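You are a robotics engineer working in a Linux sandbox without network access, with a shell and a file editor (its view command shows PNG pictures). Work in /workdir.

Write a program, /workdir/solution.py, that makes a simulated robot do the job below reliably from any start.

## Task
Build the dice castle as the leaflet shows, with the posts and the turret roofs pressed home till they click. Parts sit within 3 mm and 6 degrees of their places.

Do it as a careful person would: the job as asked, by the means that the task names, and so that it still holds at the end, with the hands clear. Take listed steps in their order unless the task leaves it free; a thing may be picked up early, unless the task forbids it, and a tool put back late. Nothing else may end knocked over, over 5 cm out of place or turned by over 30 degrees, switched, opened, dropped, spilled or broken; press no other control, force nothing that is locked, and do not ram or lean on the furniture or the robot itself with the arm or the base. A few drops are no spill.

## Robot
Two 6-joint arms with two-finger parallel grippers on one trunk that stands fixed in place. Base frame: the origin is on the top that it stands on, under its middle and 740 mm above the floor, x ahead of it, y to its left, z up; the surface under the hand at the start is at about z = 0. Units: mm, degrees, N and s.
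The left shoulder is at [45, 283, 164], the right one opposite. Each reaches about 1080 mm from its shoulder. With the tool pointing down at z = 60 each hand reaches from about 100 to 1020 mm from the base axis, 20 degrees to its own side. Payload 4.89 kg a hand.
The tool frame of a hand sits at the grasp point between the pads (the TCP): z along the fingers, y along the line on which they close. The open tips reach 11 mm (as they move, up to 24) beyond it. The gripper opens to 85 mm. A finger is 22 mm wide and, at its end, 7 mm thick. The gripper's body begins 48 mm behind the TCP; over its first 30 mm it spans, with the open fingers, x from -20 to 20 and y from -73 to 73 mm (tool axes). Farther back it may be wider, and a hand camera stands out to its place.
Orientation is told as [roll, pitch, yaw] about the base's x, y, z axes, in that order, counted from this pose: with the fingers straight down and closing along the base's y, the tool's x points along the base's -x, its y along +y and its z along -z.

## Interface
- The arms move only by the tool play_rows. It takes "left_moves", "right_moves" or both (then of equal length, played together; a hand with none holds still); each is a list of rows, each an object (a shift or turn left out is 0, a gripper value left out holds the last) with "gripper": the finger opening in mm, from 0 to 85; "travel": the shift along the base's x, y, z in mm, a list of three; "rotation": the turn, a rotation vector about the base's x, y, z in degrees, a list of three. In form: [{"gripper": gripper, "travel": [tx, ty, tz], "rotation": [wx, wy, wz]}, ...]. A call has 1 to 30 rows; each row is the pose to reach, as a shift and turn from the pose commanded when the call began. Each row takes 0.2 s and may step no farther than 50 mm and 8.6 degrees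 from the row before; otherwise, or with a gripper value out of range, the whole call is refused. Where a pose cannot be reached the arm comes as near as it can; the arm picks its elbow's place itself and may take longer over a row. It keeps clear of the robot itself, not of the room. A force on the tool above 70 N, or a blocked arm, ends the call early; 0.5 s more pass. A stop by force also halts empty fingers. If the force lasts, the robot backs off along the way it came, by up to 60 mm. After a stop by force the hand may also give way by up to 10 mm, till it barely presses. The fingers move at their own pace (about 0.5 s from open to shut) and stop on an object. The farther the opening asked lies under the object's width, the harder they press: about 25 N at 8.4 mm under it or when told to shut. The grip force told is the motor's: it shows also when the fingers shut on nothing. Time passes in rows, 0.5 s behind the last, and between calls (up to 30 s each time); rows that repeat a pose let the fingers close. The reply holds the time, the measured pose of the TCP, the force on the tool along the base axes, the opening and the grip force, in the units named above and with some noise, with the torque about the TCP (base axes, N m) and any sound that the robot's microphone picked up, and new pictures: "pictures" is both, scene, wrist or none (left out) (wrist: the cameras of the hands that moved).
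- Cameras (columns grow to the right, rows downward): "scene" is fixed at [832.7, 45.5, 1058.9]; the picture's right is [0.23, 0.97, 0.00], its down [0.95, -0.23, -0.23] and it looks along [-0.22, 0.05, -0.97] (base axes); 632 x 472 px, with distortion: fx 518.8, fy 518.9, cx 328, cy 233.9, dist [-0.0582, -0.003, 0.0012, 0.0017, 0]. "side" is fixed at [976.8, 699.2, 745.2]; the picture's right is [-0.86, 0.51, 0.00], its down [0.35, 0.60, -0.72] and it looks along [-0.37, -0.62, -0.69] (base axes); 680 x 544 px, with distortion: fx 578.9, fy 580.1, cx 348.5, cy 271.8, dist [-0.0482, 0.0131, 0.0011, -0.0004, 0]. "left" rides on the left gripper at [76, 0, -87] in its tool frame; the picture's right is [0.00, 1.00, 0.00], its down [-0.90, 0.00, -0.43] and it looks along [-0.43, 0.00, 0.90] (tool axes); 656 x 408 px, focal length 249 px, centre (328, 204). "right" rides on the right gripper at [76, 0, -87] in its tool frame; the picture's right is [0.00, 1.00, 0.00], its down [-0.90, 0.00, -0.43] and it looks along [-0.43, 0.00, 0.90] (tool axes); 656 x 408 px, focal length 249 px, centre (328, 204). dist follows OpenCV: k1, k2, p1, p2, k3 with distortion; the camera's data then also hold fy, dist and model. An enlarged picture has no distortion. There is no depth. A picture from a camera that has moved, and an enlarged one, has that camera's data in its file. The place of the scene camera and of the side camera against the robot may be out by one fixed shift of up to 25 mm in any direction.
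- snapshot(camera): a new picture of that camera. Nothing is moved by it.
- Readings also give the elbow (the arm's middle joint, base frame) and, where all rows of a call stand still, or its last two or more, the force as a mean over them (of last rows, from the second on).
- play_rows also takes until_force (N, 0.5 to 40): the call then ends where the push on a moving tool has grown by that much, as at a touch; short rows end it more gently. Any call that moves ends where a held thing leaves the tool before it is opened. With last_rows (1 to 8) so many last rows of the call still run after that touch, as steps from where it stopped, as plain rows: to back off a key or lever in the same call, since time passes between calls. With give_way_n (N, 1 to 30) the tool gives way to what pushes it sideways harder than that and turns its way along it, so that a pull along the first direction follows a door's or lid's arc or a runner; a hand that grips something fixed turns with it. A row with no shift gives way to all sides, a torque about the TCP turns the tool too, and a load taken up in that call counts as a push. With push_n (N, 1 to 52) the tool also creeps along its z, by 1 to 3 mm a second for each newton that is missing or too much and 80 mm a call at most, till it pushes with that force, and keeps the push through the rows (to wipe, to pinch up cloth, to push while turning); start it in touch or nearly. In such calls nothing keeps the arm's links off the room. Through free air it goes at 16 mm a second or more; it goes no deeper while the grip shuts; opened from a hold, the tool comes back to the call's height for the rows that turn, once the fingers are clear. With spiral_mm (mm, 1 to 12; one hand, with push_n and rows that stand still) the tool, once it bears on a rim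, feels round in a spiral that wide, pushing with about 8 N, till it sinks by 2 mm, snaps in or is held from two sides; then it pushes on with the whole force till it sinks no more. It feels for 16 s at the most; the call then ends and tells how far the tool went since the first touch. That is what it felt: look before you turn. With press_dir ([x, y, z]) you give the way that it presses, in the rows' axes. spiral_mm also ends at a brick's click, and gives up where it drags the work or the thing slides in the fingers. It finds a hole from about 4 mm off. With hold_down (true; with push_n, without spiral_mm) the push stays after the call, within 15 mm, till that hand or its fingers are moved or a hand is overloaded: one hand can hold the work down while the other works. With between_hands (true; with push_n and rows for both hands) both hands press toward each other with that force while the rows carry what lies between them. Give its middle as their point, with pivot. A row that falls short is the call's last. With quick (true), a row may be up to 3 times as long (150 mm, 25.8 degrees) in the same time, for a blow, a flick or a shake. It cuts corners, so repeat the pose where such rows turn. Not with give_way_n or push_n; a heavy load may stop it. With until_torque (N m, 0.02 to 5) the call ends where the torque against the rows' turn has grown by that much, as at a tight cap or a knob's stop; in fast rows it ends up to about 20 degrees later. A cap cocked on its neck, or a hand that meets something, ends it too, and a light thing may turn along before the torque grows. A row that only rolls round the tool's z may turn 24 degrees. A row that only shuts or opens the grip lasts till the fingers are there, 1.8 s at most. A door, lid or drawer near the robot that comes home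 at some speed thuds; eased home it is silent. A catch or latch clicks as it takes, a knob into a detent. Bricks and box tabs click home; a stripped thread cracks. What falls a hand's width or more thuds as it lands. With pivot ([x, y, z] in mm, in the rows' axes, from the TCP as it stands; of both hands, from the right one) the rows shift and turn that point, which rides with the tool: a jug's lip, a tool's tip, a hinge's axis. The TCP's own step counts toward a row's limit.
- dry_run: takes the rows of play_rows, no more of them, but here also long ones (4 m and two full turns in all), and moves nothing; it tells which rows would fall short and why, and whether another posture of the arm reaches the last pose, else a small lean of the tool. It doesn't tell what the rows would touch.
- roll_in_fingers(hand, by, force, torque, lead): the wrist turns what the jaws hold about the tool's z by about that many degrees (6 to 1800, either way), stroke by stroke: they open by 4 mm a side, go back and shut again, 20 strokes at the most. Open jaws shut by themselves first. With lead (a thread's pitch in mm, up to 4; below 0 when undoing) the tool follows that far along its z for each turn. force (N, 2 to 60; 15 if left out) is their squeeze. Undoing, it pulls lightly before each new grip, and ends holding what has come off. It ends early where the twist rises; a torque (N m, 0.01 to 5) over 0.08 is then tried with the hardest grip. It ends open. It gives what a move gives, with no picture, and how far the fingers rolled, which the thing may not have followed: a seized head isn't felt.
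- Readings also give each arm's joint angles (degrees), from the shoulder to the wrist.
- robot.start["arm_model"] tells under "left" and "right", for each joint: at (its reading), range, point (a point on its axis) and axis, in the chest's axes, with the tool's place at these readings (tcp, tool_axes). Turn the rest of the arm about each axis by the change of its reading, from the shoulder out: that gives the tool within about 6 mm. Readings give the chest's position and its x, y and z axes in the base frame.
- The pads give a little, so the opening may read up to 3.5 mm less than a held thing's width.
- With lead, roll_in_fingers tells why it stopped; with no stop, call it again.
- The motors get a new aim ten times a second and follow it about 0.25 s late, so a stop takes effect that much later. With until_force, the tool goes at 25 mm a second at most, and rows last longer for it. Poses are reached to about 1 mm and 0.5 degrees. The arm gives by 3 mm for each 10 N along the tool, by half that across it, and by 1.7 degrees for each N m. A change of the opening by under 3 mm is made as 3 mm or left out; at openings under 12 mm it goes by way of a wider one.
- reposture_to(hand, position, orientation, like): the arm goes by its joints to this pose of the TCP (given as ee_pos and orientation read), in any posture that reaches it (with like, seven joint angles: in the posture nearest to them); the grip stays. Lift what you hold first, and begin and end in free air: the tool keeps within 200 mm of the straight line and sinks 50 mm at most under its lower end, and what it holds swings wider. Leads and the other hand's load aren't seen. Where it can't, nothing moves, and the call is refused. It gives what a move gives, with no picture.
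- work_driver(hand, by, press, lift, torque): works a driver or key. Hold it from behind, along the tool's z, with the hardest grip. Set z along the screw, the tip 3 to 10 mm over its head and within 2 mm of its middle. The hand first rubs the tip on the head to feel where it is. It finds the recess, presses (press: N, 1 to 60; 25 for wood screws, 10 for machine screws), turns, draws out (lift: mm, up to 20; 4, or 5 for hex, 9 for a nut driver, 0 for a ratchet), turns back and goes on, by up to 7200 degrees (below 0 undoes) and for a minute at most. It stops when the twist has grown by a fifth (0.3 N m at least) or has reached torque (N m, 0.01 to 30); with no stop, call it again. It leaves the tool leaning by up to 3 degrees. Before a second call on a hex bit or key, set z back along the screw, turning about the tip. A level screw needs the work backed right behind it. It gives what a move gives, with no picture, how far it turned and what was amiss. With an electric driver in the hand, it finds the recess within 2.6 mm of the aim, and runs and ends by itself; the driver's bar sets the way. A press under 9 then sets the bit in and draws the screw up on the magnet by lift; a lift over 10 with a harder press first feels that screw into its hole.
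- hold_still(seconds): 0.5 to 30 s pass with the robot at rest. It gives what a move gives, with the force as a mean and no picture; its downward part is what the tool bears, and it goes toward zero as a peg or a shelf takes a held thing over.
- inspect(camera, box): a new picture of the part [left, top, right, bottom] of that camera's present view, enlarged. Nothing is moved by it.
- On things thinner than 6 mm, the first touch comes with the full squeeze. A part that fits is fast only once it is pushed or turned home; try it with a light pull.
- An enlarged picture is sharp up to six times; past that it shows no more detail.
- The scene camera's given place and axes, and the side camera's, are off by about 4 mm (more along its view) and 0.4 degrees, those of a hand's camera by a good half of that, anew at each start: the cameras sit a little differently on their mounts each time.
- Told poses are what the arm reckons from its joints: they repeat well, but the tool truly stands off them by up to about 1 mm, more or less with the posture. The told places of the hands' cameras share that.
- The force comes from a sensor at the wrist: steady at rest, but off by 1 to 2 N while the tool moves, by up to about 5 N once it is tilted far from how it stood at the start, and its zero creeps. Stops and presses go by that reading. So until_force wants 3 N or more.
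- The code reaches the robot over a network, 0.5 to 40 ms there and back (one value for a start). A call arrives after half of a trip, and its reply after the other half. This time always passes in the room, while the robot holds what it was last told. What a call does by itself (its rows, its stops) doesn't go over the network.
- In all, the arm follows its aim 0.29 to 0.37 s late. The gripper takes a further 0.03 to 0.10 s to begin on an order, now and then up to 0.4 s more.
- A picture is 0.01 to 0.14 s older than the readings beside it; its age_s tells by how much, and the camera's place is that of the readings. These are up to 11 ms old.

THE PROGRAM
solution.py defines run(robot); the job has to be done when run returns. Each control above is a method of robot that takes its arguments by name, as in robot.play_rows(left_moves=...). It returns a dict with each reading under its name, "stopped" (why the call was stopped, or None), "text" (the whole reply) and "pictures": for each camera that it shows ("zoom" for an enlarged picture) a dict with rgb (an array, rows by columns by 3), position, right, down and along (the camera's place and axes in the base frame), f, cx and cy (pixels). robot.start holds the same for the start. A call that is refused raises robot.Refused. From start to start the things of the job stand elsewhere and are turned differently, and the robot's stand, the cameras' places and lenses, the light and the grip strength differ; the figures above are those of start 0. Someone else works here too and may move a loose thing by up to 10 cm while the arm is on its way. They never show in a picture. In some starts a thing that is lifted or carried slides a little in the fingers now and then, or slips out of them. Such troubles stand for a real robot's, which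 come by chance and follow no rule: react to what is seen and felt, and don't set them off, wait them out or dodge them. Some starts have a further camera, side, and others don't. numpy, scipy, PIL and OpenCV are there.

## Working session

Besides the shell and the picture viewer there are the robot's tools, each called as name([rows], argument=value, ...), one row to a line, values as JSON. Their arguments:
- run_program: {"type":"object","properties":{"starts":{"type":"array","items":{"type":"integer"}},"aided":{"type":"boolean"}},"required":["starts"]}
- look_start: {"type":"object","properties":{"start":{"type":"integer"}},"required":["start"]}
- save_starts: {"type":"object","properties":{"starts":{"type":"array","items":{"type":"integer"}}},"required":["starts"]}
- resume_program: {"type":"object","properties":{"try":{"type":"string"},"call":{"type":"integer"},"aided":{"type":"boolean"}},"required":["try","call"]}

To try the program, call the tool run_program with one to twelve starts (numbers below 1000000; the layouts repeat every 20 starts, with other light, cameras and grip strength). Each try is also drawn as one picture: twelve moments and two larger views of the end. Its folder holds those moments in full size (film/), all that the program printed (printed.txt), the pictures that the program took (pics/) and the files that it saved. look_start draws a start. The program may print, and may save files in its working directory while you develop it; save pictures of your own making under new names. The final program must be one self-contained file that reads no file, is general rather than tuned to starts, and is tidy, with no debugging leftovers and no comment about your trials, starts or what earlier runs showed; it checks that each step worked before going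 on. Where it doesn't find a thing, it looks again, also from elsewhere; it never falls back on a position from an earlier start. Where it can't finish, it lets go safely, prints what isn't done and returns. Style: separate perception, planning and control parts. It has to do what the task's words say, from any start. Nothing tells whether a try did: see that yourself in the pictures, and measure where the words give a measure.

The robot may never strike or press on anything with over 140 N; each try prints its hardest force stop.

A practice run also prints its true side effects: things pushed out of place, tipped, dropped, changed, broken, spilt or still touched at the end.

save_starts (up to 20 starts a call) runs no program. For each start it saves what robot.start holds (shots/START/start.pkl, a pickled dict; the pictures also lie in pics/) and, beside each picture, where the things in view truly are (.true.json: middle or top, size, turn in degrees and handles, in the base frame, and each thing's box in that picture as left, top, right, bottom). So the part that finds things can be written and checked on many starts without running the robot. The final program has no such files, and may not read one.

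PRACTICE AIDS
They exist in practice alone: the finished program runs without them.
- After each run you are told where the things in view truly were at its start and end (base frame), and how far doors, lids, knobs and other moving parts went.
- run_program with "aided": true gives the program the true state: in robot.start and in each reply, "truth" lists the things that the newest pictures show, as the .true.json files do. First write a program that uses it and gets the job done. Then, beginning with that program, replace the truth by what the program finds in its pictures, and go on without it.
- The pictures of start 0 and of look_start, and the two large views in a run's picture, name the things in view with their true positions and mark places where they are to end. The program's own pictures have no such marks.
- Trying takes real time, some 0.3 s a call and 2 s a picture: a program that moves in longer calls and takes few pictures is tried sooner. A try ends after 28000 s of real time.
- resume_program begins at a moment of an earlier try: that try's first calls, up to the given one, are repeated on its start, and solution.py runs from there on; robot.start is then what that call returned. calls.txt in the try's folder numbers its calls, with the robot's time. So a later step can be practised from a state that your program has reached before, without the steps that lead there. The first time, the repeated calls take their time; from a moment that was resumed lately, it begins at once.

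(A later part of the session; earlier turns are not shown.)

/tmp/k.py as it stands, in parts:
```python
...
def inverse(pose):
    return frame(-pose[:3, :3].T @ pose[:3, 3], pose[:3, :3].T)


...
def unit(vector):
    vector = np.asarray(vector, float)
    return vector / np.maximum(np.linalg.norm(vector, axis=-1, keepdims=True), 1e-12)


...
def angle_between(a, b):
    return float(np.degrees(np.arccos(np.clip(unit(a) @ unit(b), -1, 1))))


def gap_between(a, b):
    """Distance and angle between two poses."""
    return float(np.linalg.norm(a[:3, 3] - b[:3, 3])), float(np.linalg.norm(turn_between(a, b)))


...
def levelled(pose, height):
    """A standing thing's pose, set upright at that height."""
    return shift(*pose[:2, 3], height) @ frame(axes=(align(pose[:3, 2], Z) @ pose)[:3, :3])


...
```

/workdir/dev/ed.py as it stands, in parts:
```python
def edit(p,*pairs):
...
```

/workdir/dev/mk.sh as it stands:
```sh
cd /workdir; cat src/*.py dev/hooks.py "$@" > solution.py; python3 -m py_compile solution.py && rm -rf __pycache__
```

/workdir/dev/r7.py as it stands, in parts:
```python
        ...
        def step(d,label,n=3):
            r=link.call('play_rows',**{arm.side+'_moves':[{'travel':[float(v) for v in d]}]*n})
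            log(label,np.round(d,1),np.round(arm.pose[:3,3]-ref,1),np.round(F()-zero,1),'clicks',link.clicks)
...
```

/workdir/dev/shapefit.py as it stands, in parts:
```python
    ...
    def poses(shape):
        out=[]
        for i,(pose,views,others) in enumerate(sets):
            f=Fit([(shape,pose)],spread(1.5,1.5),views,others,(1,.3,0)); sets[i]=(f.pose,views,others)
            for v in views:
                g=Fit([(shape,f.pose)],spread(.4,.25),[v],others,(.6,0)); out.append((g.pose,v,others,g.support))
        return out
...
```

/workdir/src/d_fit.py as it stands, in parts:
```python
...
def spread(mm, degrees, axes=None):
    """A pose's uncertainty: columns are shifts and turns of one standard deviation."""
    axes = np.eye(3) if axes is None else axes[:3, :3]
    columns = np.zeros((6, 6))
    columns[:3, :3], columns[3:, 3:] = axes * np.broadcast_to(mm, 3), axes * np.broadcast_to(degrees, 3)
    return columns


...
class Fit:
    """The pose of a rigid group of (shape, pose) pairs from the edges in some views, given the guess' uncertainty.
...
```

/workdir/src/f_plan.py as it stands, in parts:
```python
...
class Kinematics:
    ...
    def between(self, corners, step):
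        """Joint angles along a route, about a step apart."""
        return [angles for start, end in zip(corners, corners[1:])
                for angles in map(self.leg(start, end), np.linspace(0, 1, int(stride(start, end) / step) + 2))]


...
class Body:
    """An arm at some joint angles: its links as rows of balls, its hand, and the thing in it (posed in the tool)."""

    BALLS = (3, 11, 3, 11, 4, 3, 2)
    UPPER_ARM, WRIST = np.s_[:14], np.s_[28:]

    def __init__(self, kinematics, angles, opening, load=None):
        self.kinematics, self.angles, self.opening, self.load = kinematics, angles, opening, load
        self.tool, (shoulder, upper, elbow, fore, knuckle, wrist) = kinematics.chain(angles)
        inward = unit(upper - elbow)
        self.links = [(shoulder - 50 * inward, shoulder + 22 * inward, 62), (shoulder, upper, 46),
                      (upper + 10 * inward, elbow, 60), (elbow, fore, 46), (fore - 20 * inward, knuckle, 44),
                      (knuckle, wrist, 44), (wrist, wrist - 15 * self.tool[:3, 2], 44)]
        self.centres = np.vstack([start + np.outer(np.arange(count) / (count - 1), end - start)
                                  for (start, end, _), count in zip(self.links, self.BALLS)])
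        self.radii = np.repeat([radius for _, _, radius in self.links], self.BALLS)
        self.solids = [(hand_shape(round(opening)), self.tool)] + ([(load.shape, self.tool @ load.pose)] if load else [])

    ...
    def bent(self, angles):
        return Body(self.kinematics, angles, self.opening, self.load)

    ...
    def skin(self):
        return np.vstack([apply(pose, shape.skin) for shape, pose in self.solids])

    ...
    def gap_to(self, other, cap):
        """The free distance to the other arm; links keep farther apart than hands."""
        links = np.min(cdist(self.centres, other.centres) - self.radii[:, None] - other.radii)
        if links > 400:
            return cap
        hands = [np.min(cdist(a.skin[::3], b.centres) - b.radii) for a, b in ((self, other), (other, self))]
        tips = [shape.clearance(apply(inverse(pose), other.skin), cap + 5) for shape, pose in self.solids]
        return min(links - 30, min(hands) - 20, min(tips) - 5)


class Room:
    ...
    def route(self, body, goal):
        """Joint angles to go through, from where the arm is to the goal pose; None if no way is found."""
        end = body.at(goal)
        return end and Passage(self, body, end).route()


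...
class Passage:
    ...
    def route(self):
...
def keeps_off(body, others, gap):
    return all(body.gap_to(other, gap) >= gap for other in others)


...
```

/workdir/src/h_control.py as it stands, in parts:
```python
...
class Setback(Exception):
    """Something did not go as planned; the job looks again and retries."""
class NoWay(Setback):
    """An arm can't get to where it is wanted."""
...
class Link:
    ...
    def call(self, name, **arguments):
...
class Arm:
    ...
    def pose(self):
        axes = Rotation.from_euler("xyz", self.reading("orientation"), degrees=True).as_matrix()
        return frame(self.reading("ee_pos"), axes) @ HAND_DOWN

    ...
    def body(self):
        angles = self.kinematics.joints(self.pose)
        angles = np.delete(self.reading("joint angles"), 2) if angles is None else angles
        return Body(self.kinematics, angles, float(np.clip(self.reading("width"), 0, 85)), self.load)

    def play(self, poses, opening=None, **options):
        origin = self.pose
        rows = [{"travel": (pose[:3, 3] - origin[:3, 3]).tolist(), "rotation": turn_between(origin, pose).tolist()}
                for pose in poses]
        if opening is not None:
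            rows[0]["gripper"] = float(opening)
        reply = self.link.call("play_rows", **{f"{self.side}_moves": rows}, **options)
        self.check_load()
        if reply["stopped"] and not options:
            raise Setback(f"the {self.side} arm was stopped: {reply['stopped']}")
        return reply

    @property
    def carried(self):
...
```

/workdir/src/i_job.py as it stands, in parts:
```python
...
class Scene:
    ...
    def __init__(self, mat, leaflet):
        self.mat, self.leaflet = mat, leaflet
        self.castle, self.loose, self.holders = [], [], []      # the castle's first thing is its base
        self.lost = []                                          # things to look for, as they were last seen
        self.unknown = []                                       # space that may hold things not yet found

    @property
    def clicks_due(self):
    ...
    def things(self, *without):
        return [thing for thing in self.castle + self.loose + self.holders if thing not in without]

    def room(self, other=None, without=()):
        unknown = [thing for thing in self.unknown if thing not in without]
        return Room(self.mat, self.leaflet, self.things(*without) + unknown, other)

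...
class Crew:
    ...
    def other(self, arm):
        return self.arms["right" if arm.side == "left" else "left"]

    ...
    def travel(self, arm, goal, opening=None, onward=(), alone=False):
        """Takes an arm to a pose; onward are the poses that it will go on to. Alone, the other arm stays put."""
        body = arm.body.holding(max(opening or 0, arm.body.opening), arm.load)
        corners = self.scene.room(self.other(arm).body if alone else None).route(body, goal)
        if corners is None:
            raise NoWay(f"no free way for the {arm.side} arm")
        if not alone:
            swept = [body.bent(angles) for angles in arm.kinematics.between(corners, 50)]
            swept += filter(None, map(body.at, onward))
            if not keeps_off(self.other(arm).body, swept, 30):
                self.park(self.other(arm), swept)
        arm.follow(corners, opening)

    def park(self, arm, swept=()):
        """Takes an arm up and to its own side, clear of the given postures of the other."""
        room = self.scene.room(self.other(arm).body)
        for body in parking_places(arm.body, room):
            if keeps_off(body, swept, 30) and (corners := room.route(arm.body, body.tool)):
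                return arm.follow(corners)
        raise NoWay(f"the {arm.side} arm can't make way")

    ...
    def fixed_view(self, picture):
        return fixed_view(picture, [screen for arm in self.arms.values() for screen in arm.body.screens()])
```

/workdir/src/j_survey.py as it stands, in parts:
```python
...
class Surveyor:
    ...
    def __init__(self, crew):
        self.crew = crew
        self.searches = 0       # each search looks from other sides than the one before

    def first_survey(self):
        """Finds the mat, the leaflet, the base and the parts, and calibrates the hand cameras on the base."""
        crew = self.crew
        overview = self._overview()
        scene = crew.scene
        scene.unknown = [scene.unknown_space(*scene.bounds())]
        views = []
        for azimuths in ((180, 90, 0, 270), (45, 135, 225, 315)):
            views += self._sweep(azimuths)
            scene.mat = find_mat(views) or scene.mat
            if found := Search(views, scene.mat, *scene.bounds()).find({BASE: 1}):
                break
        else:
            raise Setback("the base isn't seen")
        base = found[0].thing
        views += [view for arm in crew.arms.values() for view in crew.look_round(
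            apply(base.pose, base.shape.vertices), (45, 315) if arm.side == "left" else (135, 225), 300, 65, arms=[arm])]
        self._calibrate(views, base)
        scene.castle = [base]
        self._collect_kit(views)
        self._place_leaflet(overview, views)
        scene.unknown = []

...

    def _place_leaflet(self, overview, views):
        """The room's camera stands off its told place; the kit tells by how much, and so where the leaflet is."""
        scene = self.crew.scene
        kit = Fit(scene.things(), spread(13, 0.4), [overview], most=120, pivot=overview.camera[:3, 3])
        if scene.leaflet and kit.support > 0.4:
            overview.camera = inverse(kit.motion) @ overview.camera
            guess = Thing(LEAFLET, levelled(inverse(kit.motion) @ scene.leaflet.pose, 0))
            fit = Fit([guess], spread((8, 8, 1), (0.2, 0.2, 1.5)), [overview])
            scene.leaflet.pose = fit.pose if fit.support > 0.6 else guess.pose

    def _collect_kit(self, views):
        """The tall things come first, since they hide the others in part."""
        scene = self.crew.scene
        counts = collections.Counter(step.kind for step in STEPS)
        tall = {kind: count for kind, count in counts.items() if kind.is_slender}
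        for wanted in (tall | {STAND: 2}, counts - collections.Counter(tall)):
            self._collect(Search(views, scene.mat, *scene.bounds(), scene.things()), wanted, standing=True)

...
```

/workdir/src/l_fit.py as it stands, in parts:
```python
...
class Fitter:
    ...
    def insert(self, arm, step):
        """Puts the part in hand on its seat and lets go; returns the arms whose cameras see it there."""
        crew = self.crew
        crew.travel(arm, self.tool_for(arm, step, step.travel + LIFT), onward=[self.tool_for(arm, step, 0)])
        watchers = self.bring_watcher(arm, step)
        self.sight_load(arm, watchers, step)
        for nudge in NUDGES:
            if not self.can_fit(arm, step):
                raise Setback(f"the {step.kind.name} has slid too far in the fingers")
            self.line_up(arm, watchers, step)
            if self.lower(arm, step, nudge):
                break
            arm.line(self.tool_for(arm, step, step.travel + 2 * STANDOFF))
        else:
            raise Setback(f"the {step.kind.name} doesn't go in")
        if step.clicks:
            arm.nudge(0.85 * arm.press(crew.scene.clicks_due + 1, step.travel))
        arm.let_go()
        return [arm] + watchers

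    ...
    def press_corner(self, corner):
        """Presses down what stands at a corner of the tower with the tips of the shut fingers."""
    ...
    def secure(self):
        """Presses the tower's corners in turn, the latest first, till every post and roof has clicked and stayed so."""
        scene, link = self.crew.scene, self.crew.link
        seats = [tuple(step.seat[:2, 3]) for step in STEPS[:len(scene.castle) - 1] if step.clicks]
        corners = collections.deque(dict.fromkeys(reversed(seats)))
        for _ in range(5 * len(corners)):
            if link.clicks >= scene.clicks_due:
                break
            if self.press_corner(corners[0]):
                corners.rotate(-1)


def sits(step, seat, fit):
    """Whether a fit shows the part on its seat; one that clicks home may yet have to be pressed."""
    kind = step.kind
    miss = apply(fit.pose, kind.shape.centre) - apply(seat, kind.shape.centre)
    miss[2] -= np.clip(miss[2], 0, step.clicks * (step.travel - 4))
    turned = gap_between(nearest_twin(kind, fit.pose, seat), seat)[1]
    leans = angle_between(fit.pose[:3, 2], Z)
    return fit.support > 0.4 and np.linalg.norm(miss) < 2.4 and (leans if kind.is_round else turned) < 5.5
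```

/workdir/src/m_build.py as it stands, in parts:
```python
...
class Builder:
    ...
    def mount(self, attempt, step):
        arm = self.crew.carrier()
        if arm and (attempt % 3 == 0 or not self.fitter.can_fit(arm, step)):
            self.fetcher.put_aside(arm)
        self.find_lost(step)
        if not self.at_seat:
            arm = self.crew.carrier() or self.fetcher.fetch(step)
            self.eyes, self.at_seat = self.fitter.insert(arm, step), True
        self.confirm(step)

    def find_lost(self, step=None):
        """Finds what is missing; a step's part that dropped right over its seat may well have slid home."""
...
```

View /tmp/m.png

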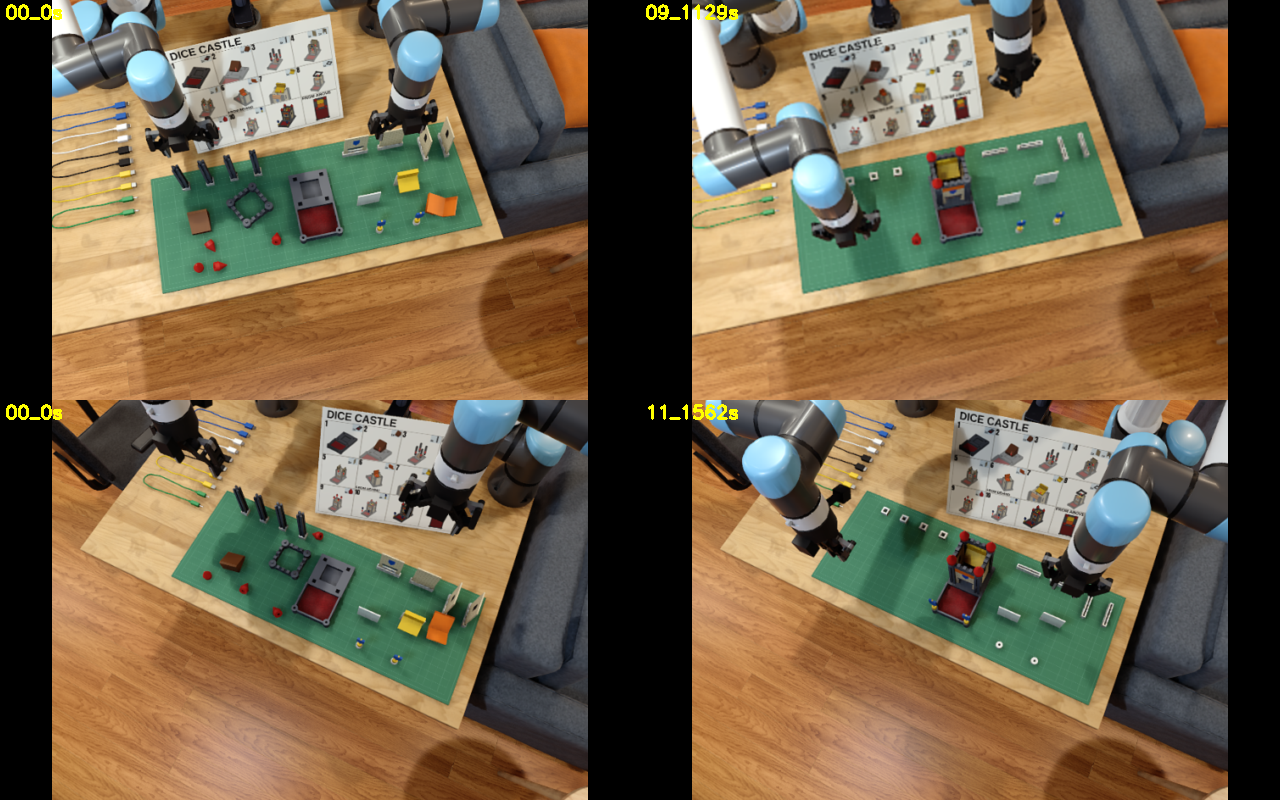

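```bash
cd /workdir; cat > /tmp/e.py <<'E'
exec(open('/workdir/dev/ed.py').read())
edit('f_plan.py',
 ("BALLS = (3, 11, 3, 11, 4, 3, 2)","BALLS = (3, 11, 3, 11, 4, 4, 2)"),
 ("""(knuckle, wrist, 44), (wrist, wrist - 15 * self.tool[:3, 2], 44)]""",
  """(knuckle + 22 * unit(knuckle - wrist), wrist, 44), (wrist, wrist - 20 * self.tool[:3, 2], 44)]"""),
 ("""        links = np.min(cdist(self.centres, other.centres) - self.radii[:, None] - other.radii)
""","""        radii = self.radii.copy()
        radii[self.UPPER_ARM] = 66
        links = np.min(cdist(self.centres, other.centres) - radii[:, None] - radii)
"""),
 ("cdist(a.skin[::3], b.centres) - b.radii)","cdist(a.skin[::3], b.centres) - radii)"))
edit('h_control.py',
 ("""            raise Setback(f"the {self.side} arm was stopped: {reply['stopped']}")
""","""            raise Setback(f"the {self.side} arm was stopped: {reply['stopped']}")
        if not reply["stopped"] and np.any(np.greater(gap_between(self.pose, poses[-1]), (9, 4))):
            raise NoWay(f"the {self.side} arm fell short")
"""))
edit('l_fit.py',
 ("""        if step.clicks:
            arm.nudge""","""        if step.clicks and angle_between(arm.pose[:3, 2], -Z) < 20:       # a leaning hand would push sideways
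            arm.nudge"""),
 (("""        corners = collections.deque""","\n\ndef sits"),
 """        for corner in 4 * list(dict.fromkeys(reversed(seats))):
            for _ in range(2):
                if link.clicks >= scene.clicks_due or self.press_corner(corner):
                    break
"""))
edit('i_job.py',
 ("""        self.unknown = []                                       # space that may hold things not yet found
""","""        self.unknown = []                                       # space that may hold things not yet found
        self.is_leaflet_brushed = False                         # whether an arm may have pushed it since it was seen
"""),
 ("""        if not alone:
            swept = [body.bent(angles) for angles in arm.kinematics.between(corners, 50)]
            swept += filter(None, map(body.at, onward))
            if not keeps_off(self.other(arm).body, swept, 30):
                self.park(self.other(arm), swept)
""","""        swept = [body.bent(angles) for angles in arm.kinematics.between(corners, 50)]
        swept += filter(None, map(body.at, onward))
        if not alone and not keeps_off(self.other(arm).body, swept, 30):
            self.park(self.other(arm), swept)
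        self.scene.is_leaflet_brushed |= max(map(room.brush, swept)) > 4
"""),
 ("""        corners = self.scene.room(self.other(arm).body if alone else None).route(body, goal)
""","""        room = self.scene.room(self.other(arm).body if alone else None)
        corners = room.route(body, goal)
"""))
edit('j_survey.py',
 ("""        self.searches = 0       # each search looks from other sides than the one before
""","""        self.searches = 0       # each search looks from other sides than the one before
        self.overhead = None    # where the room's camera truly is
"""),
 (("    def _place_leaflet","    def _collect_kit"),
 '''    def _place_leaflet(self, overview):
        """The room's camera stands off its told place; the kit tells by how much, and so where the leaflet is."""
        scene = self.crew.scene
        kit = Fit(scene.things(), spread(13, 0.4), [overview], most=120, pivot=overview.camera[:3, 3])
        correction = inverse(kit.motion) if kit.support > 0.4 else np.eye(4)
        self.overhead = correction @ overview.camera
        if scene.leaflet:
            scene.leaflet.pose = levelled(correction @ scene.leaflet.pose, 0)
            self._fit_leaflet(overview, 8)

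    def _fit_leaflet(self, overview, doubt):
        """Refines the leaflet's pose, which is off by about so many millimetres; tells whether it was seen."""
        leaflet, overview.camera = self.crew.scene.leaflet, self.overhead
        fit = Fit([leaflet], spread((doubt, doubt, 1), (0.2, 0.2, doubt / 5)), [overview])
        if fit.support > 0.6:
            leaflet.pose = fit.pose
        return fit.support > 0.6

    def check_leaflet(self):
        crew = self.crew
        if crew.scene.is_leaflet_brushed:
            overview = crew.fixed_view(crew.link.call("snapshot", camera="scene")["pictures"]["scene"])
            crew.scene.is_leaflet_brushed = not self._fit_leaflet(overview, 15)

'''),
 ("self._place_leaflet(overview, views)","self._place_leaflet(overview)"))
edit('m_build.py',
 ("""        self.find_lost(step)
        if not self.at_seat:""","""        self.find_lost(step)
        self.surveyor.check_leaflet()
        if not self.at_seat:"""))
E
python3 /tmp/e.py; cat src/d_fit.py
```

```text
# ======================================================================================
# Perception: pictures, and fitting a shape to their edges
# ======================================================================================

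# Each paint from lit to shaded, as log(red/green), log(blue/green) and log brightness against the mat's colour,
# with how far a colour may stray from that line.
PAINTS = {
    "mat": ([(0.10, 0.06, 0.4), (0.0, 0.03, 0.0), (-0.4, 0.0, -0.9)], 0.10),
    "wood": ([(0.69, 0.01, 0.9), (0.81, -0.20, 0.25), (0.93, -0.38, -0.3)], 0.045),
    "pale": ([(0.52, 0.26, 1.0), (0.61, 0.12, 0.55), (0.66, 0.05, -0.1)], 0.055),
    "grey": ([(0.53, 0.35, 0.4), (0.54, 0.34, -0.4)], 0.06),
    "dark": ([(0.55, 0.33, -0.5), (0.58, 0.28, -2.2)], 0.17),
    "brown": ([(0.88, -0.03, 0.15), (1.10, -0.30, -0.6), (1.30, -0.60, -1.5)], 0.07),
    "orange": ([(1.08, -0.35, 0.4), (1.27, -1.0, -0.25), (1.5, -1.6, -0.9)], 0.11),
    "yellow": ([(0.66, -0.6, 0.65), (0.72, -1.25, 0.0), (0.8, -1.7, -0.7)], 0.13),
    "red": ([(1.6, 0.05, -0.1), (2.2, 0.07, -0.8), (2.5, 0.0, -1.6)], 0.16),
    "felt": ([(1.1, 0.26, 0.1), (1.95, 0.36, -1.1)], 0.08),
    "blue": ([(0.1, 0.72, 0.2), (-0.9, 1.1, -1.0)], 0.18),
}
LOOKS_LIKE = {"pale": {"pale": 1, "wood": 0.42, "grey": 0.3}, "paper": {"pale": 1, "grey": 1},
              "grey": {"grey": 1, "dark": 1}, "brown": {"brown": 1, "red": 0.6, "orange": 0.3}}


def log_colours(rgb):
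    return np.log(rgb.astype(np.float32) + 4)


def mat_colour(pictures):
    """The mat's colour as a camera shows it, which tells that camera's gain and colour cast."""
    colours = np.vstack([log_colours(picture["rgb"][::3, ::3]).reshape(-1, 3) for picture in pictures])
    green = (colours[:, 1] > colours[:, 0] + 0.3) & (colours[:, 1] > colours[:, 2] + 0.08) & (colours[:, 1] > 3.6)
    return np.median(colours[green], axis=0) if green.sum() > 300 else np.log([72, 125, 95])


class Palette:
    """A table from colours to the chance that they show each paint."""

    LOW, STEP, COUNT = np.array([-1.4, -2.0, -2.6]), np.array([0.03, 0.03, 0.12]), (150, 120, 34)
    SCALE = np.array([1, 1, 0.35])      # brightness varies more than hue

    def __init__(self):
        grid = np.float32((self.LOW + np.indices(self.COUNT, np.int16).reshape(3, -1).T * self.STEP) * self.SCALE)
        chances = {}
        for name, (line, stray) in PAINTS.items():
            line, miss = np.float32(np.array(line) * self.SCALE), np.inf
            for a, b in zip(line, line[1:]):
                nearest = a + np.clip((grid - a) @ (b - a) / np.sum((b - a) ** 2), 0, 1)[:, None] * (b - a)
                miss = np.minimum(miss, np.sum((grid - nearest) ** 2, axis=1))
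            chances[name] = (1 + miss / (6 * stray ** 2)) ** -4 / stray
        total = sum(chances.values()) + 0.01
        self.tables = {name: np.float16(sum(share * chances[paint] for paint, share in shares.items()) / total)
                       for name, shares in ({name: {name: 1} for name in PAINTS} | LOOKS_LIKE).items()}

    def entries(self, rgb, mat):
        colours = cv2.GaussianBlur(log_colours(rgb), (0, 0), 0.6) - np.float32(mat)
        features = colours @ np.float32([[1, 0, 1 / 3], [-1, -1, 1 / 3], [0, 1, 1 / 3]])
        index = np.rint((features - self.LOW) / self.STEP).astype(int)
        return np.int32(np.ravel_multi_index(tuple(np.moveaxis(index, -1, 0)), self.COUNT, mode="clip"))


PALETTE = Palette()


def covered(points, eye, screens):
    """Which points some (shape, pose) pairs hide from the eye."""
    hidden = np.zeros(len(points), bool)
    for shape, pose in screens:
        back = inverse(pose)
        hidden[~hidden] = shape.hides(apply(back, points[~hidden]), apply(back, eye))
    return hidden


class View:
    """A picture with its camera's pose, the mat's colour in it, and the solid things known to stand in its way."""

    def __init__(self, picture, camera, mat, screens=()):
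        self.rgb, self.camera, self.mat, self.screens = picture["rgb"], camera, mat, list(screens)
        self.focal = picture["f"]
        self.middle = np.array([picture["cx"], picture["cy"]]) - 0.5
        self.size = np.array(self.rgb.shape[1::-1])
        self._slopes = {}

    def project(self, points):
        local = apply(inverse(self.camera), points)
        return self.middle + self.focal * local[..., :2] / np.maximum(local[..., 2:], 1.0)

    def ray(self, pixels):
        flat = (np.asarray(pixels, float) - self.middle) / self.focal
        return unit(np.concatenate([flat, np.ones_like(flat[..., :1])], axis=-1) @ self.camera[:3, :3].T)

    def on_level(self, pixels, z):
        rays = self.ray(pixels)
        return self.camera[:3, 3] + rays * (z - self.camera[2, 3]) / np.minimum(rays[..., 2:], -1e-3)

    def contains(self, pixels, border=0):
        return np.all((pixels >= border) & (pixels <= self.size - 1 - border), axis=-1)

    def screened(self, points, others=()):
        """Which points the hands or the given (shape, pose) pairs cover."""
        return covered(points, self.camera[:3, 3], [*self.screens, *others])

    def slopes(self, blur):
        """Colour gradients along x and y at a scale, and the level of their noise."""
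        if blur not in self._slopes:
            image = cv2.GaussianBlur(np.log(self.rgb.astype(np.float32) + 25), (0, 0), blur)
            dx, dy = (cv2.Sobel(image, cv2.CV_32F, i, 1 - i, scale=blur / 8) for i in (1, 0))
            self._slopes[blur] = dx, dy, float(np.median(np.linalg.norm(dx[::4, ::4], axis=2))) + 0.002
        return self._slopes[blur]

    def entries(self):
        return PALETTE.entries(self.rgb, self.mat)

    def paint(self, name, where=np.s_[:]):
        """How well the pixels (or those at an index) match a paint, from 0 to 1."""
        return np.float32(PALETTE.tables[name][self.entries[where]])

    def outline(self, solid, pose):
        """The corners, in pixels, of the outline of as much of a solid as lies before the camera."""
        points = apply(pose, solid.vertices)
        ahead = lambda points: apply(inverse(self.camera), points)[:, 2] > 10
        if not ahead(points).all():
            points = apply(pose, np.linspace(*np.array(solid.edges).transpose(1, 0, 2)[:2], 8)).reshape(-1, 3)
            points = points[ahead(points)]
        return cv2.convexHull(np.float32(self.project(points)))[:, 0] if len(points) > 2 else np.zeros((0, 2))

    def open_pixels(self):
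        """1 where no screen covers the picture, else 0."""
        mask = np.ones(self.rgb.shape[:2], np.uint8)
        for outline in (self.outline(solid, pose) for shape, pose in self.screens for solid in shape.solids):
            if len(outline):
                cv2.fillConvexPoly(mask, np.int32(outline), 0)
        return mask

    def homography(self, corner, cell):
        """From the cells of a level grid with that corner to pixels."""
        lens = np.array([[self.focal, 0, self.middle[0]], [0, self.focal, self.middle[1]], [0, 0, 1]])
        return lens @ inverse(self.camera)[:3] @ np.column_stack([(cell, 0, 0, 0), (0, cell, 0, 0), (*corner, 1)])


def sample(image, pixels):
    pixels = np.asarray(pixels, np.float32)
    grid = pixels.reshape(len(pixels), -1, 2)
    values = cv2.remap(image, grid[..., 0], grid[..., 1], cv2.INTER_LINEAR, borderMode=cv2.BORDER_REPLICATE)
    return values.reshape(pixels.shape[:-1] + image.shape[2:])


def spread(mm, degrees, axes=None):
    """A pose's uncertainty: columns are shifts and turns of one standard deviation."""
    axes = np.eye(3) if axes is None else axes[:3, :3]
    columns = np.zeros((6, 6))
    columns[:3, :3], columns[3:, 3:] = axes * np.broadcast_to(mm, 3), axes * np.broadcast_to(degrees, 3)
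    return columns


def nudged(pose, twist, pivot):
    return shift(*(pivot + twist[:3])) @ turn(twist[3:]) @ shift(*-pivot) @ pose


class EdgeMatches:
    """The visible edge points of a posed shape in a view, each with the picture's edges near it."""

    CANDIDATES = 4

    def __init__(self, shape, pose, view, others, most):
        self.view, edges = view, shape.edges
        eye = apply(inverse(pose), view.camera[:3, 3])
        sight = eye - edges.point
        faces = np.sum(sight * edges.left, axis=1), np.sum(sight * edges.right, axis=1)
        wanted = np.where(edges.rounded, faces[0] * faces[1] <= 0, np.maximum(*faces) > 0)
        wanted &= np.abs(np.sum(unit(sight) * edges.along, axis=1)) < 0.97
        wanted &= view.contains(view.project(apply(pose, edges.point)), 3)
        index = np.flatnonzero(wanted)
        index = index[::len(index) // (2 * most) + 1]
        index = index[~shape.hides(edges.point[index], eye)]
        index = index[~view.screened(apply(pose, edges.point[index]), others)]
        self.count, self.local, self.paints = len(index), edges.point[index], edges.paint[index]
        self.points = apply(pose, self.local)
        self.pixels = view.project(self.points)
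        step = lambda directions: view.project(self.points + 0.1 * directions @ pose[:3, :3].T) - self.pixels
        self.normals = unit(step(edges.along[index]))[:, ::-1] * (1, -1)
        self.normals *= np.where(np.sum(step(edges.inward[index]) * self.normals, axis=1) > 0, 1, -1)[:, None]
        # How many pixels a point moves across its edge for a millimetre along each base axis.
        self.pull = np.stack([np.sum((view.project(self.points + 0.01 * axis) - self.pixels) * self.normals, axis=1)
                              for axis in (X, Y, Z)], axis=1) * 100

    def jacobian(self, pivot):
        return np.hstack([self.pull, np.radians(np.cross(self.points - pivot, self.pull))])

    def search(self, reach):
        """Finds the edges within reach (pixels) that have the part's paint on their inner side."""
        self.blur = blur = 1 if reach <= 16 else 2 if reach <= 36 else 4
        offsets = np.arange(-int(reach / blur) - 1, int(reach / blur) + 2) * float(blur)
        pixels = self.pixels[:, None] + offsets[:, None] * self.normals[:, None]
        dx, dy, noise = self.view.slopes(blur)
        dx, dy, (nx, ny) = sample(dx, pixels), sample(dy, pixels), self.normals.T[:, :, None, None]
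        across, along = np.linalg.norm(dx * nx + dy * ny, axis=2), np.linalg.norm(dx * ny - dy * nx, axis=2)
        before, here, after = across[:, :-2], across[:, 1:-1], across[:, 2:]
        is_edge = (here > before) & (here >= after) & (here > 2.5 * noise) & (here > 1.8 * along[:, 1:-1])
        strength = np.where(is_edge & self.view.contains(pixels[:, 1:-1], 1), here / (here + 6 * noise), 0)
        inner = pixels[:, 1:-1] + (1.5 + 1.5 * blur) * self.normals[:, None]
        inner = np.clip(np.rint(inner), 0, self.view.size - 1).astype(int)
        for name in set(self.paints):
            rows = self.paints == name
            strength[rows] *= 0.2 + 0.8 * self.view.paint(name, (inner[rows, :, 1], inner[rows, :, 0]))
        place = offsets[1:-1] + blur * (before - after) / np.minimum(2 * (before - 2 * here + after), -1e-9)
        best = np.argsort(-strength, axis=1)[:, :self.CANDIDATES]
        self.strength = np.take_along_axis(strength, best, 1)
        self.offsets = np.where(self.strength > 0, np.take_along_axis(place, best, 1), 1e3)


class Fit:
    """The pose of a rigid group of (shape, pose) pairs from the edges in some views, given the guess' uncertainty.

    pose is that of the first; support is the share of the visible edges that the pictures confirm.
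    """

    STAGES = (1.0, 0.3, 0.08, 0.0)
    INDEPENDENT = 30        # the edge points of a view count as this many separate measurements

    def __init__(self, group, uncertainty, views, others=(), stages=STAGES, most=350, pivot=None):
        group = [tuple(member) for member in group]
        self.pose, self.motion = group[0][1], np.eye(4)
        self.support = self.quality = self.surprise = 0.0
        self.covariance = uncertainty @ uncertainty.T
        pivot = apply(self.pose, group[0][0].centre) if pivot is None else pivot
        state, dice = np.zeros(6), np.random.default_rng(0)
        for scale in stages:
            moved = [(shape, self.motion @ pose) for shape, pose in group]
            found = [[EdgeMatches(shape, pose, view, [*moved[:i], *moved[i + 1:], *others], most)
                      for i, (shape, pose) in enumerate(moved)] for view in views]
            self.matches, weights = [], []
            for in_view in found:
                count = sum(matches.count for matches in in_view)
                self.matches += [matches for matches in in_view if matches.count and count >= 8]
                weights += [self.INDEPENDENT / max(count, 100)] * (count if count >= 8 else 0)
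            if not self.matches:
                return
            slopes = [matches.jacobian(apply(self.motion, pivot)) @ uncertainty for matches in self.matches]
            for matches, slope in zip(self.matches, slopes):
                matches.search(np.clip(2.5 * scale * np.percentile(np.linalg.norm(slope, axis=1), 80), 5, 90))
            self._slope, self._weight = np.vstack(slopes), np.array(weights)
            self._offsets = np.vstack([matches.offsets for matches in self.matches])
            self._strength = np.vstack([matches.strength for matches in self.matches])
            self._blur = np.concatenate([np.full(matches.count, matches.blur) for matches in self.matches])
            steps = [self._descend(start, state) for start in self._starts(scale, state, dice)]
            step = max(steps, key=lambda step: self._merit(step[None], state, 1.0)[0])
            state = state + step
            self.motion = nudged(np.eye(4), uncertainty @ state, pivot)
            self.pose = self.motion @ group[0][1]
        self.residuals, self.weights = self._nearest(step, 1.0)
        self.support = float(np.mean((np.abs(self.residuals) < 1.6) & (self.weights > 0.04)))
        self.quality = float(np.mean(self.weights))
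        self.covariance = uncertainty @ np.linalg.inv(self._normal_matrix(self.weights)) @ uncertainty.T
        self.surprise = float(np.linalg.norm(state))

    def _starts(self, scale, state, dice):
        """The standing pose and the most promising of many random ones near it."""
        starts = np.zeros((1, 6))
        if scale > 0:
            tries = dice.normal(size=(900, 6)) * scale * dice.uniform(0.4, 1.4, (900, 1))
            for keep in (30, 5):
                tries = tries[np.argsort(-self._merit(tries, state, 2.5, stride=3))[:keep]]
                if keep > 5:
                    tries = np.repeat(tries, 20, axis=0) + dice.normal(size=(20 * keep, 6)) * scale * 0.25
            starts = np.vstack([starts, tries])
        return starts

    def _merit(self, steps, state, width, stride=1):
        rows = slice(None, None, stride)
        moved = (steps @ self._slope[rows].T).astype(np.float32)
        miss = (self._offsets[rows].astype(np.float32) - moved[..., None]) / (width * self._blur[rows, None])
        hit = np.max(self._strength[rows] / (1 + miss * miss), axis=2)
        return 6 * stride * hit @ self._weight[rows] - 0.5 * np.sum((state + steps) ** 2, axis=1)

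    def _nearest(self, step, width):
        miss = self._offsets - (self._slope @ step)[:, None]
        weights = self._strength / (1 + (miss / (width * self._blur[:, None])) ** 2) ** 2
        rows, best = np.arange(len(miss)), np.argmax(weights, axis=1)
        return miss[rows, best], weights[rows, best]

    def _normal_matrix(self, weights):
        return np.eye(6) + self._slope.T @ (self._slope * (weights * self._weight * 4 / self._blur ** 2)[:, None])

    def _descend(self, step, state):
        for width in (3, 2.5, 2, 1.5, 1.2, 1, 1, 1):
            miss, weights = self._nearest(step, width)
            push = self._slope.T @ (weights * self._weight * 4 / self._blur ** 2 * miss) - (state + step)
            step = step + np.linalg.solve(self._normal_matrix(weights), push)
        return step
```

```bash
cd /workdir; cat src/e_find.py
```

```text
# ======================================================================================
# Perception: finding things anywhere on the table
# ======================================================================================

def paint_layers(views, masks, name, corner, cell, counts, fewest=2):
    """For a block of cells (z, y, x): how well the views whose masks show a cell agree that it has this paint."""
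    sums = np.zeros((*counts, 2), np.float32)
    for view, mask in zip(views, masks):
        image = np.dstack([np.log(view.paint(name) + 0.2) * mask, mask])
        for level, layer in enumerate(sums):
            layer += cv2.warpPerspective(image, view.homography(corner + Z * level * cell, cell), counts[:0:-1],
                                         flags=cv2.INTER_LINEAR | cv2.WARP_INVERSE_MAP)
    agreement = np.exp(sums[..., 0] / np.maximum(sums[..., 1], 1e-3)) - 0.2
    return np.where(sums[..., 1] > fewest - 0.5, agreement, np.float32(0.25))


class Mat(collections.namedtuple("Mat", "pose half")):
    """The mat's middle and axes (y along its longer side), and half its size."""

    def height(self, points, border=5):
        """The height of what lies under points: the mat, taken a border wider, or the table."""
        return MAT_THICKNESS * np.all(np.abs(apply(inverse(self.pose), points)[..., :2]) < self.half + border, axis=-1)

    def spot(self, x, y, z=0.0):
        """A point given in shares of the half size from the middle, and a height above the mat."""
        return apply(self.pose, (*(self.half * (x, y)), z))


def find_mat(views):
    """The mat, or None if it isn't seen."""
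    corner, cell = np.array([100, -900, MAT_THICKNESS]), 3
    seen = np.any([paint_layers([view], [view.open_pixels], "mat", corner, cell, (1, 600, 350), 1)[0] > 0.6
                   for view in views], axis=0)
    labels, count = ndimage.label(ndimage.binary_closing(ndimage.binary_opening(seen, iterations=4), iterations=6))
    if count == 0:
        return None
    rows, columns = np.nonzero(labels == np.argmax(np.bincount(labels.ravel())[1:]) + 1)
    middle, size, angle = cv2.minAreaRect(np.float32(np.column_stack([columns, rows]) * cell + corner[:2]))
    if size[0] > size[1]:
        size, angle = size[::-1], angle + 90
    return Mat(shift(*middle, MAT_THICKNESS) @ turn(Z, (angle + 90) % 180 - 90), np.array(size) / 2)


def find_leaflet(view):
    """The pose of the leaflet, whose board leans back toward the robot; None if it isn't seen well."""
    across, up = np.meshgrid(np.linspace(-0.5, 0.5, 10), np.linspace(0, 1, 8))
    rim = (np.abs(across) == 0.5) | (up % 1 == 0)
    inside = on_leaflet(across.ravel() * (LEAFLET_WIDTH - 24), up.ravel() * (LEAFLET_LENGTH - 24) + 12)
    outside = on_leaflet(across[rim] * (LEAFLET_WIDTH + 50), up[rim] * (LEAFLET_LENGTH + 50) - 25)
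    image = (cv2.blur(view.paint("paper"), (5, 5)) - 0.4) * view.open_pixels

    def merits(places):
        axes = Rotation.from_euler("z", places[:, 2:], degrees=True).as_matrix()
        pixels = [view.project(np.einsum("nij,pj->npi", axes, points) + places[:, None] * (1, 1, 0))
                  for points in (inside, outside)]
        return np.subtract(*(np.sum(sample(image, spots) * view.contains(spots), axis=1) for spots in pixels))

    dice, fits = np.random.default_rng(0), []
    for heading in (-40, -20, 0, 20, 40):
        places = dice.uniform((200, -400, heading - 10), (600, 500, heading + 10), (2000, 3))
        for size in (25, 12, 6, 3):
            places = np.repeat(places[np.argsort(-merits(places))[:10]], 40, axis=0)
            places += dice.normal(size=places.shape) * size * (1, 1, 0.25)
        x, y, heading = places[np.argmax(merits(places))]
        fits.append(Fit([(LEAFLET.shape, shift(x, y) @ turn(Z, heading))], spread((12, 12, 3), (0.2, 0.2, 2.5)), [view]))
    best = max(fits, key=lambda fit: fit.support ** 2 * sum(matches.count for matches in fit.matches))
    return levelled(best.pose, 0) if best.support > 0.7 else None


@functools.lru_cache(maxsize=None)
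def probes(shape, gap):
    """Points that should show each of a shape's paints, and points around it that should not: (paint, points, weight)."""
    dice = np.random.default_rng(0)
    groups = []
    for paint in sorted({solid.paint for solid in shape.solids}):
        skin = Shape([solid for solid in shape.solids if solid.paint == paint], skin_step=shape.skin_step).skin
        groups.append((paint, dice.permutation(skin)[:60], np.sqrt(len(skin))))
    total = sum(weight for _, _, weight in groups)
    around = dice.uniform(shape.low - 2 * gap, shape.high + 2 * gap, (4000, 3))
    around = around[np.abs(shape.depth(around) - 1.3 * gap) < 0.4 * gap][:60]
    main = max(groups, key=lambda group: group[2])[0]
    return [(paint, points, weight / total) for paint, points, weight in groups] + [(main, around, -0.6)]


class Sighting:
    """A thing that may be there (with its holder, if it stands in one), and the pixels for and against it."""

    def __init__(self, thing, shape, views, quality=1.0):
        self.thing, self.shape, self.quality = thing, shape, quality
        self.stands = shape is not thing.shape
        self.patches = []
        for view in views:
            outlines = [view.outline(solid, thing.pose) for solid in shape.solids]
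            corners = np.vstack(outlines)
            low = np.clip(corners.min(axis=0, initial=1e4), 0, view.size).astype(int)
            high = np.clip(corners.max(axis=0, initial=0) + 2, low, view.size).astype(int)
            window = np.s_[low[1]:high[1], low[0]:high[0]]
            masks = collections.defaultdict(lambda: np.zeros((high - low)[::-1], np.uint8))
            for solid, outline in zip(shape.solids, outlines):
                if len(outline) and np.all(high > low):
                    cv2.fillConvexPoly(masks[solid.paint], np.int32(16 * (outline - low)), 1, shift=4)
            votes = [np.where(mask, view.paint(paint, window) - 0.4, -1) for paint, mask in masks.items()]
            votes = np.max(votes, axis=0) if votes else np.zeros((high - low)[::-1])
            self.patches.append((window, votes > -1, np.where(votes > -1, votes, 0)))

    def weigh(self, unexplained):
        """Sums up the evidence in pixels that nothing else explains; returns it per pixel covered."""
        gain = area = 0.0
        for (window, covers, votes), mask in zip(self.patches, unexplained):
            gain += np.sum(votes * mask[window])
            area += np.sum(covers * (0.3 + 0.7 * mask[window]))
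        self.worth = gain * self.quality
        return gain / max(area, 50)

    def claim(self, unexplained):
        for (window, _, votes), mask in zip(self.patches, unexplained):
            mask[window][votes > 0] = 0


class Search:
    """Finds things by their paints in a block of space that several views show, then by their edges."""

    def __init__(self, views, mat, low, high, known=(), cell=3.0):
        self.views, self.mat, self.known, self.cell = views, mat, list(known), cell
        self.corner, self.far_corner = np.array(low, float), np.array(high, float)
        self.counts = tuple(int(count) for count in ((np.array(high) - low) / cell + 1)[::-1])
        self.volumes, self.masks = {}, [view.open_pixels.copy() for view in views]
        for thing in self.known:
            Sighting(thing, thing.shape, views).claim(self.masks)

    def volume(self, paint):
        if paint not in self.volumes:
            self.volumes[paint] = paint_layers(self.views, self.masks, paint, self.corner, self.cell, self.counts)
            for thing in self.known:
                self._erase(thing, self.volumes[paint])
        return self.volumes[paint]

    def _erase(self, thing, volume):
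        corners = self._cells(apply(thing.pose, thing.shape.vertices))
        low = np.clip(corners.min(axis=0) - 2, 0, self.counts).astype(int)
        high = np.clip(corners.max(axis=0) + 3, 0, self.counts).astype(int)
        for level in range(low[0], high[0]):
            cells = np.mgrid[level:level + 1, low[1]:high[1], low[2]:high[2]].reshape(3, -1).T
            points = apply(inverse(thing.pose), self.corner + cells[:, ::-1] * self.cell)
            volume[tuple(cells[thing.shape.depth(points) < 2.5].T)] = 0

    def _cells(self, points):
        return ((points - self.corner) / self.cell)[..., ::-1]

    def scores(self, shape, poses):
        total = 0
        for paint, points, weight in probes(shape, 2 * self.cell):
            cells = self._cells(np.einsum("nij,pj->npi", poses[:, :3, :3], points) + poses[:, None, :3, 3])
            values = ndimage.map_coordinates(self.volume(paint), np.moveaxis(cells, -1, 0), order=1)
            total = total + weight * values.mean(axis=1)
        return total

    def _guesses(self, kind, rests):
        """(score, pose, shape, rest's number) where the paints match best, for each way that the thing may rest."""
        guesses = []
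        for number, (rest, shape) in enumerate(rests):
            span = 360 / kind.turns if abs(rest[2, 2]) > 0.99 else 360
            corners = apply(rest, shape.vertices)
            steps = max(1, int(np.radians(span) * np.ptp(corners[:, :2], axis=0).max() / (4 * self.cell)))
            on_mat = shape is not kind.shape or kind in (BASE, STAND)
            floor = MAT_THICKNESS if on_mat else MAT_THICKNESS / 2
            for heading in np.arange(steps) * span / steps:
                pose = shift(z=floor - corners[:, 2].min()) @ turn(Z, heading) @ rest
                poses = np.array([shift(*place) @ pose for place in self._best_places(kind.shape, pose, on_mat)])
                if len(poses):
                    scores = self.scores(kind.shape, poses)
                    guesses += [(score, pose, shape, number) for score, pose in zip(scores, poses)]
        return sorted(guesses, key=lambda guess: -guess[0])

    def _best_places(self, shape, pose, on_mat):
        levels, rows, columns = self.counts
        total = np.zeros((rows, columns), np.float32)
        for paint, points, weight in probes(shape, 2 * self.cell):
            cells = np.rint((apply(pose, points[:30]) - Z * self.corner[2]) / self.cell).astype(int)
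            for x, y, z in cells[(cells[:, 2] >= 0) & (cells[:, 2] < levels)]:
                part = self.volume(paint)[z, max(y, 0):rows + min(y, 0), max(x, 0):columns + min(x, 0)]
                top, left = max(-y, 0), max(-x, 0)
                total[top:top + part.shape[0], left:left + part.shape[1]] += np.float32(weight / len(cells)) * part
        peaks = np.argwhere((total > 0.15) & (total == cv2.dilate(total, np.ones((7, 7)))))
        peaks = peaks[np.argsort(-total[tuple(peaks.T)])]
        places = self.corner + np.column_stack([peaks[:, ::-1], np.zeros(len(peaks))]) * self.cell
        centres = places + apply(pose, shape.centre)
        margins = np.minimum(centres - self.corner, self.far_corner - centres)[:, :2].min(axis=1)
        return places[(margins > 0.7 * min(shape.radius, 50)) & (self.mat.height(centres) >= on_mat)][:10, :2]

    def _climb(self, kind, pose, stands):
        """Improves a pose by random trials that keep it at table height."""
        dice, lean = np.random.default_rng(0), 0.1 if stands else 0.5
        for size in self.cell * np.array([1, 0.8, 0.6, 0.4]):
            steps = dice.normal(size=(60, 6)) * size * np.array([1, 1, 0 if stands else 0.5, lean, lean, 1])
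            steps[0] = 0
            poses = np.tile(pose, (len(steps), 1, 1))
            poses[:, :3, :3] = Rotation.from_rotvec(steps[:, 3:] / kind.shape.radius).as_matrix() @ pose[:3, :3]
            poses[:, :3, 3] = apply(pose, kind.shape.centre) + steps[:, :3] - poses[:, :3, :3] @ kind.shape.centre
            if not stands:
                lowest = (poses[:, 2, :3] @ kind.shape.vertices.T).min(axis=1) + poses[:, 2, 3]
                poses[:, 2, 3] += np.clip(lowest, 0, MAT_THICKNESS) - lowest
            pose = poses[np.argmax(self.scores(kind.shape, poses))]
        return pose

    def _places(self, kind, rests, count):
        """For each of the most promising places, some unlike guesses (pose, shape) for each way to rest."""
        places = []
        for score, pose, shape, rest in self._guesses(kind, rests)[:3000]:
            centre = apply(pose, kind.shape.centre)
            near = [place for place in places if np.hypot(*(place[0] - centre)[:2]) < min(kind.shape.radius, 30)]
            if not near and len(places) < count and (not places or score > 0.35 * places[0][1]):
                places.append((centre, score, [(pose, shape, rest)]))
            elif near and score > 0.5 * near[0][1]:
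                rivals = [other for other, _, other_rest in near[0][2] if other_rest == rest]
                if len(rivals) < 4 and not any(alike(kind, pose, other, 1000, 35) for other in rivals):
                    near[0][2].append((pose, shape, rest))
        return [[guess[:2] for guess in place[2]] for place in places]

    def _sightings(self, kind, guesses):
        """Fits those guesses at a place whose outlines agree best with the views."""
        rough = [Sighting(Thing(kind, self._climb(kind, pose, shape is not kind.shape)), shape, self.views)
                 for pose, shape in guesses]
        rough = sorted((guess for guess in rough if guess.weigh(self.masks) > 0), key=lambda guess: -guess.worth)
        for guess in rough[:8]:
            if guess.worth > 0.5 * rough[0].worth:
                pose, per_mm = guess.thing.pose, np.degrees(1 / guess.shape.radius)
                rounds = [((3, 3, 0.6), (1.2, 1.2, 4 * per_mm))] if guess.stands else [
                    ((4.5, 4.5, 2), np.array([1.5, 1.5, 6]) * per_mm), (2, 2.5 * per_mm)]
                for mm, degrees in rounds:
                    fit = Fit([(guess.shape, pose)], spread(mm, degrees), self.views, self.known, (1, 0.3, 0), most=60)
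                    pose = fit.pose
                if fit.support > 0.35:
                    yield Sighting(Thing(kind, pose), guess.shape, self.views, fit.quality)

    def find(self, wanted, standing=False):
        """Sightings of up to so many things of each kind: those that explain most of what the views show.

        With standing, things that only fall over by mishap are looked for in their holders alone.
        """
        pool, unexplained = [], [mask.copy() for mask in self.masks]
        for kind in wanted:
            similar = sum(count for other, count in wanted.items() if other.paint == kind.paint)
            rests = kind.rests[-1:] if standing and kind.is_slender else kind.rests
            for guesses in self._places(kind, rests, similar + 4):
                pool += self._sightings(kind, guesses)
        places = []
        while pool := sorted((one for one in pool if one.weigh(unexplained) > 0.1), key=lambda one: one.worth):
            best = pool[-1]
            best.claim(unexplained)
            rivals = [one for one in pool if overlap(best.thing, one.thing)]
            places.append({one.thing.kind: one for one in rivals})
            pool = [one for one in pool if one not in rivals]
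        # Parts that look alike are told apart best all together, since it is known how many there are of each.
        kinds = list(collections.Counter(wanted).elements())
        worth = np.array([[place[kind].worth if kind in place else 0 for place in places] for kind in kinds])
        return [places[j][kinds[i]] for i, j in zip(*linear_sum_assignment(worth, maximize=True)) if worth[i, j] > 0]


def overlap(a, b):
    """Whether two sightings claim the same space."""
    if np.linalg.norm(a.centre - b.centre) > a.shape.radius + b.shape.radius:
        return False
    return any(np.mean(one.shape.depth(apply(inverse(one.pose) @ two.pose, two.shape.skin[::5])) < 2.5) > 0.2
               for one, two in ((a, b), (b, a)))


def alike(kind, a, b, mm, degrees):
    """Whether two poses put a thing of this kind in about the same place, seen through its symmetries."""
    centres = apply(a, kind.shape.centre), apply(b, kind.shape.centre)
    return np.linalg.norm(centres[0] - centres[1]) < mm and gap_between(nearest_twin(kind, a, b), b)[1] < degrees


def nearest_twin(kind, pose, other):
    """Of the poses that look the same as this one, the one that is turned least from the other."""
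    return max((pose @ symmetry for symmetry in kind.symmetries), key=lambda twin: np.sum(twin[:3, :3] * other[:3, :3]))


def twist_between(start, end, pivot):
    motion = end @ inverse(start)
    return np.concatenate([apply(motion, pivot) - pivot, turn_between(start, end)])


def levelled(pose, height):
    """A standing thing's pose, set upright at that height."""
    return shift(*pose[:2, 3], height) @ frame(axes=(align(pose[:3, 2], Z) @ pose)[:3, :3])


def calibrate(views, thing, mounts):
    """Refines the hand cameras' mounts, and the pose of a thing on the mat, so that all views of it agree."""
    seen = []
    for view in views:
        fit = Fit([thing], spread(4, 1.2), [view])
        if fit.support > 0.5:
            noise = fit.covariance + spread(0.3, 0.05) ** 2
            seen.append((view, inverse(view.camera) @ fit.pose, np.linalg.inv(np.linalg.cholesky(noise))))
    standing = levelled(thing.pose, MAT_THICKNESS - thing.shape.low[2])
    scales = np.array([(20, 20, 0.5, 0.1, 0.1, 5)] + [(2.5, 2.5, 2.5, 0.3, 0.3, 0.3)] * len(mounts))

    def corrected(values):
        steps = values.reshape(-1, 6) * scales
        return (nudged(standing, steps[0], thing.centre),
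                {side: mounts[side] @ nudged(np.eye(4), step, np.zeros(3)) for side, step in zip(mounts, steps[1:])})

    def misses(values):
        pose, cameras = corrected(values)
        return np.concatenate([values] + [
            weight @ twist_between(pose, view.tool @ cameras[view.side] @ local, thing.centre)
            for view, local, weight in seen])

    return corrected(least_squares(misses, np.zeros(scales.size), loss="soft_l1", f_scale=2).x)
```

```bash
cd /workdir; sh dev/mk.sh dev/trace.py dev/r2.py; cat dev/upto.txt
```

```text
18
```

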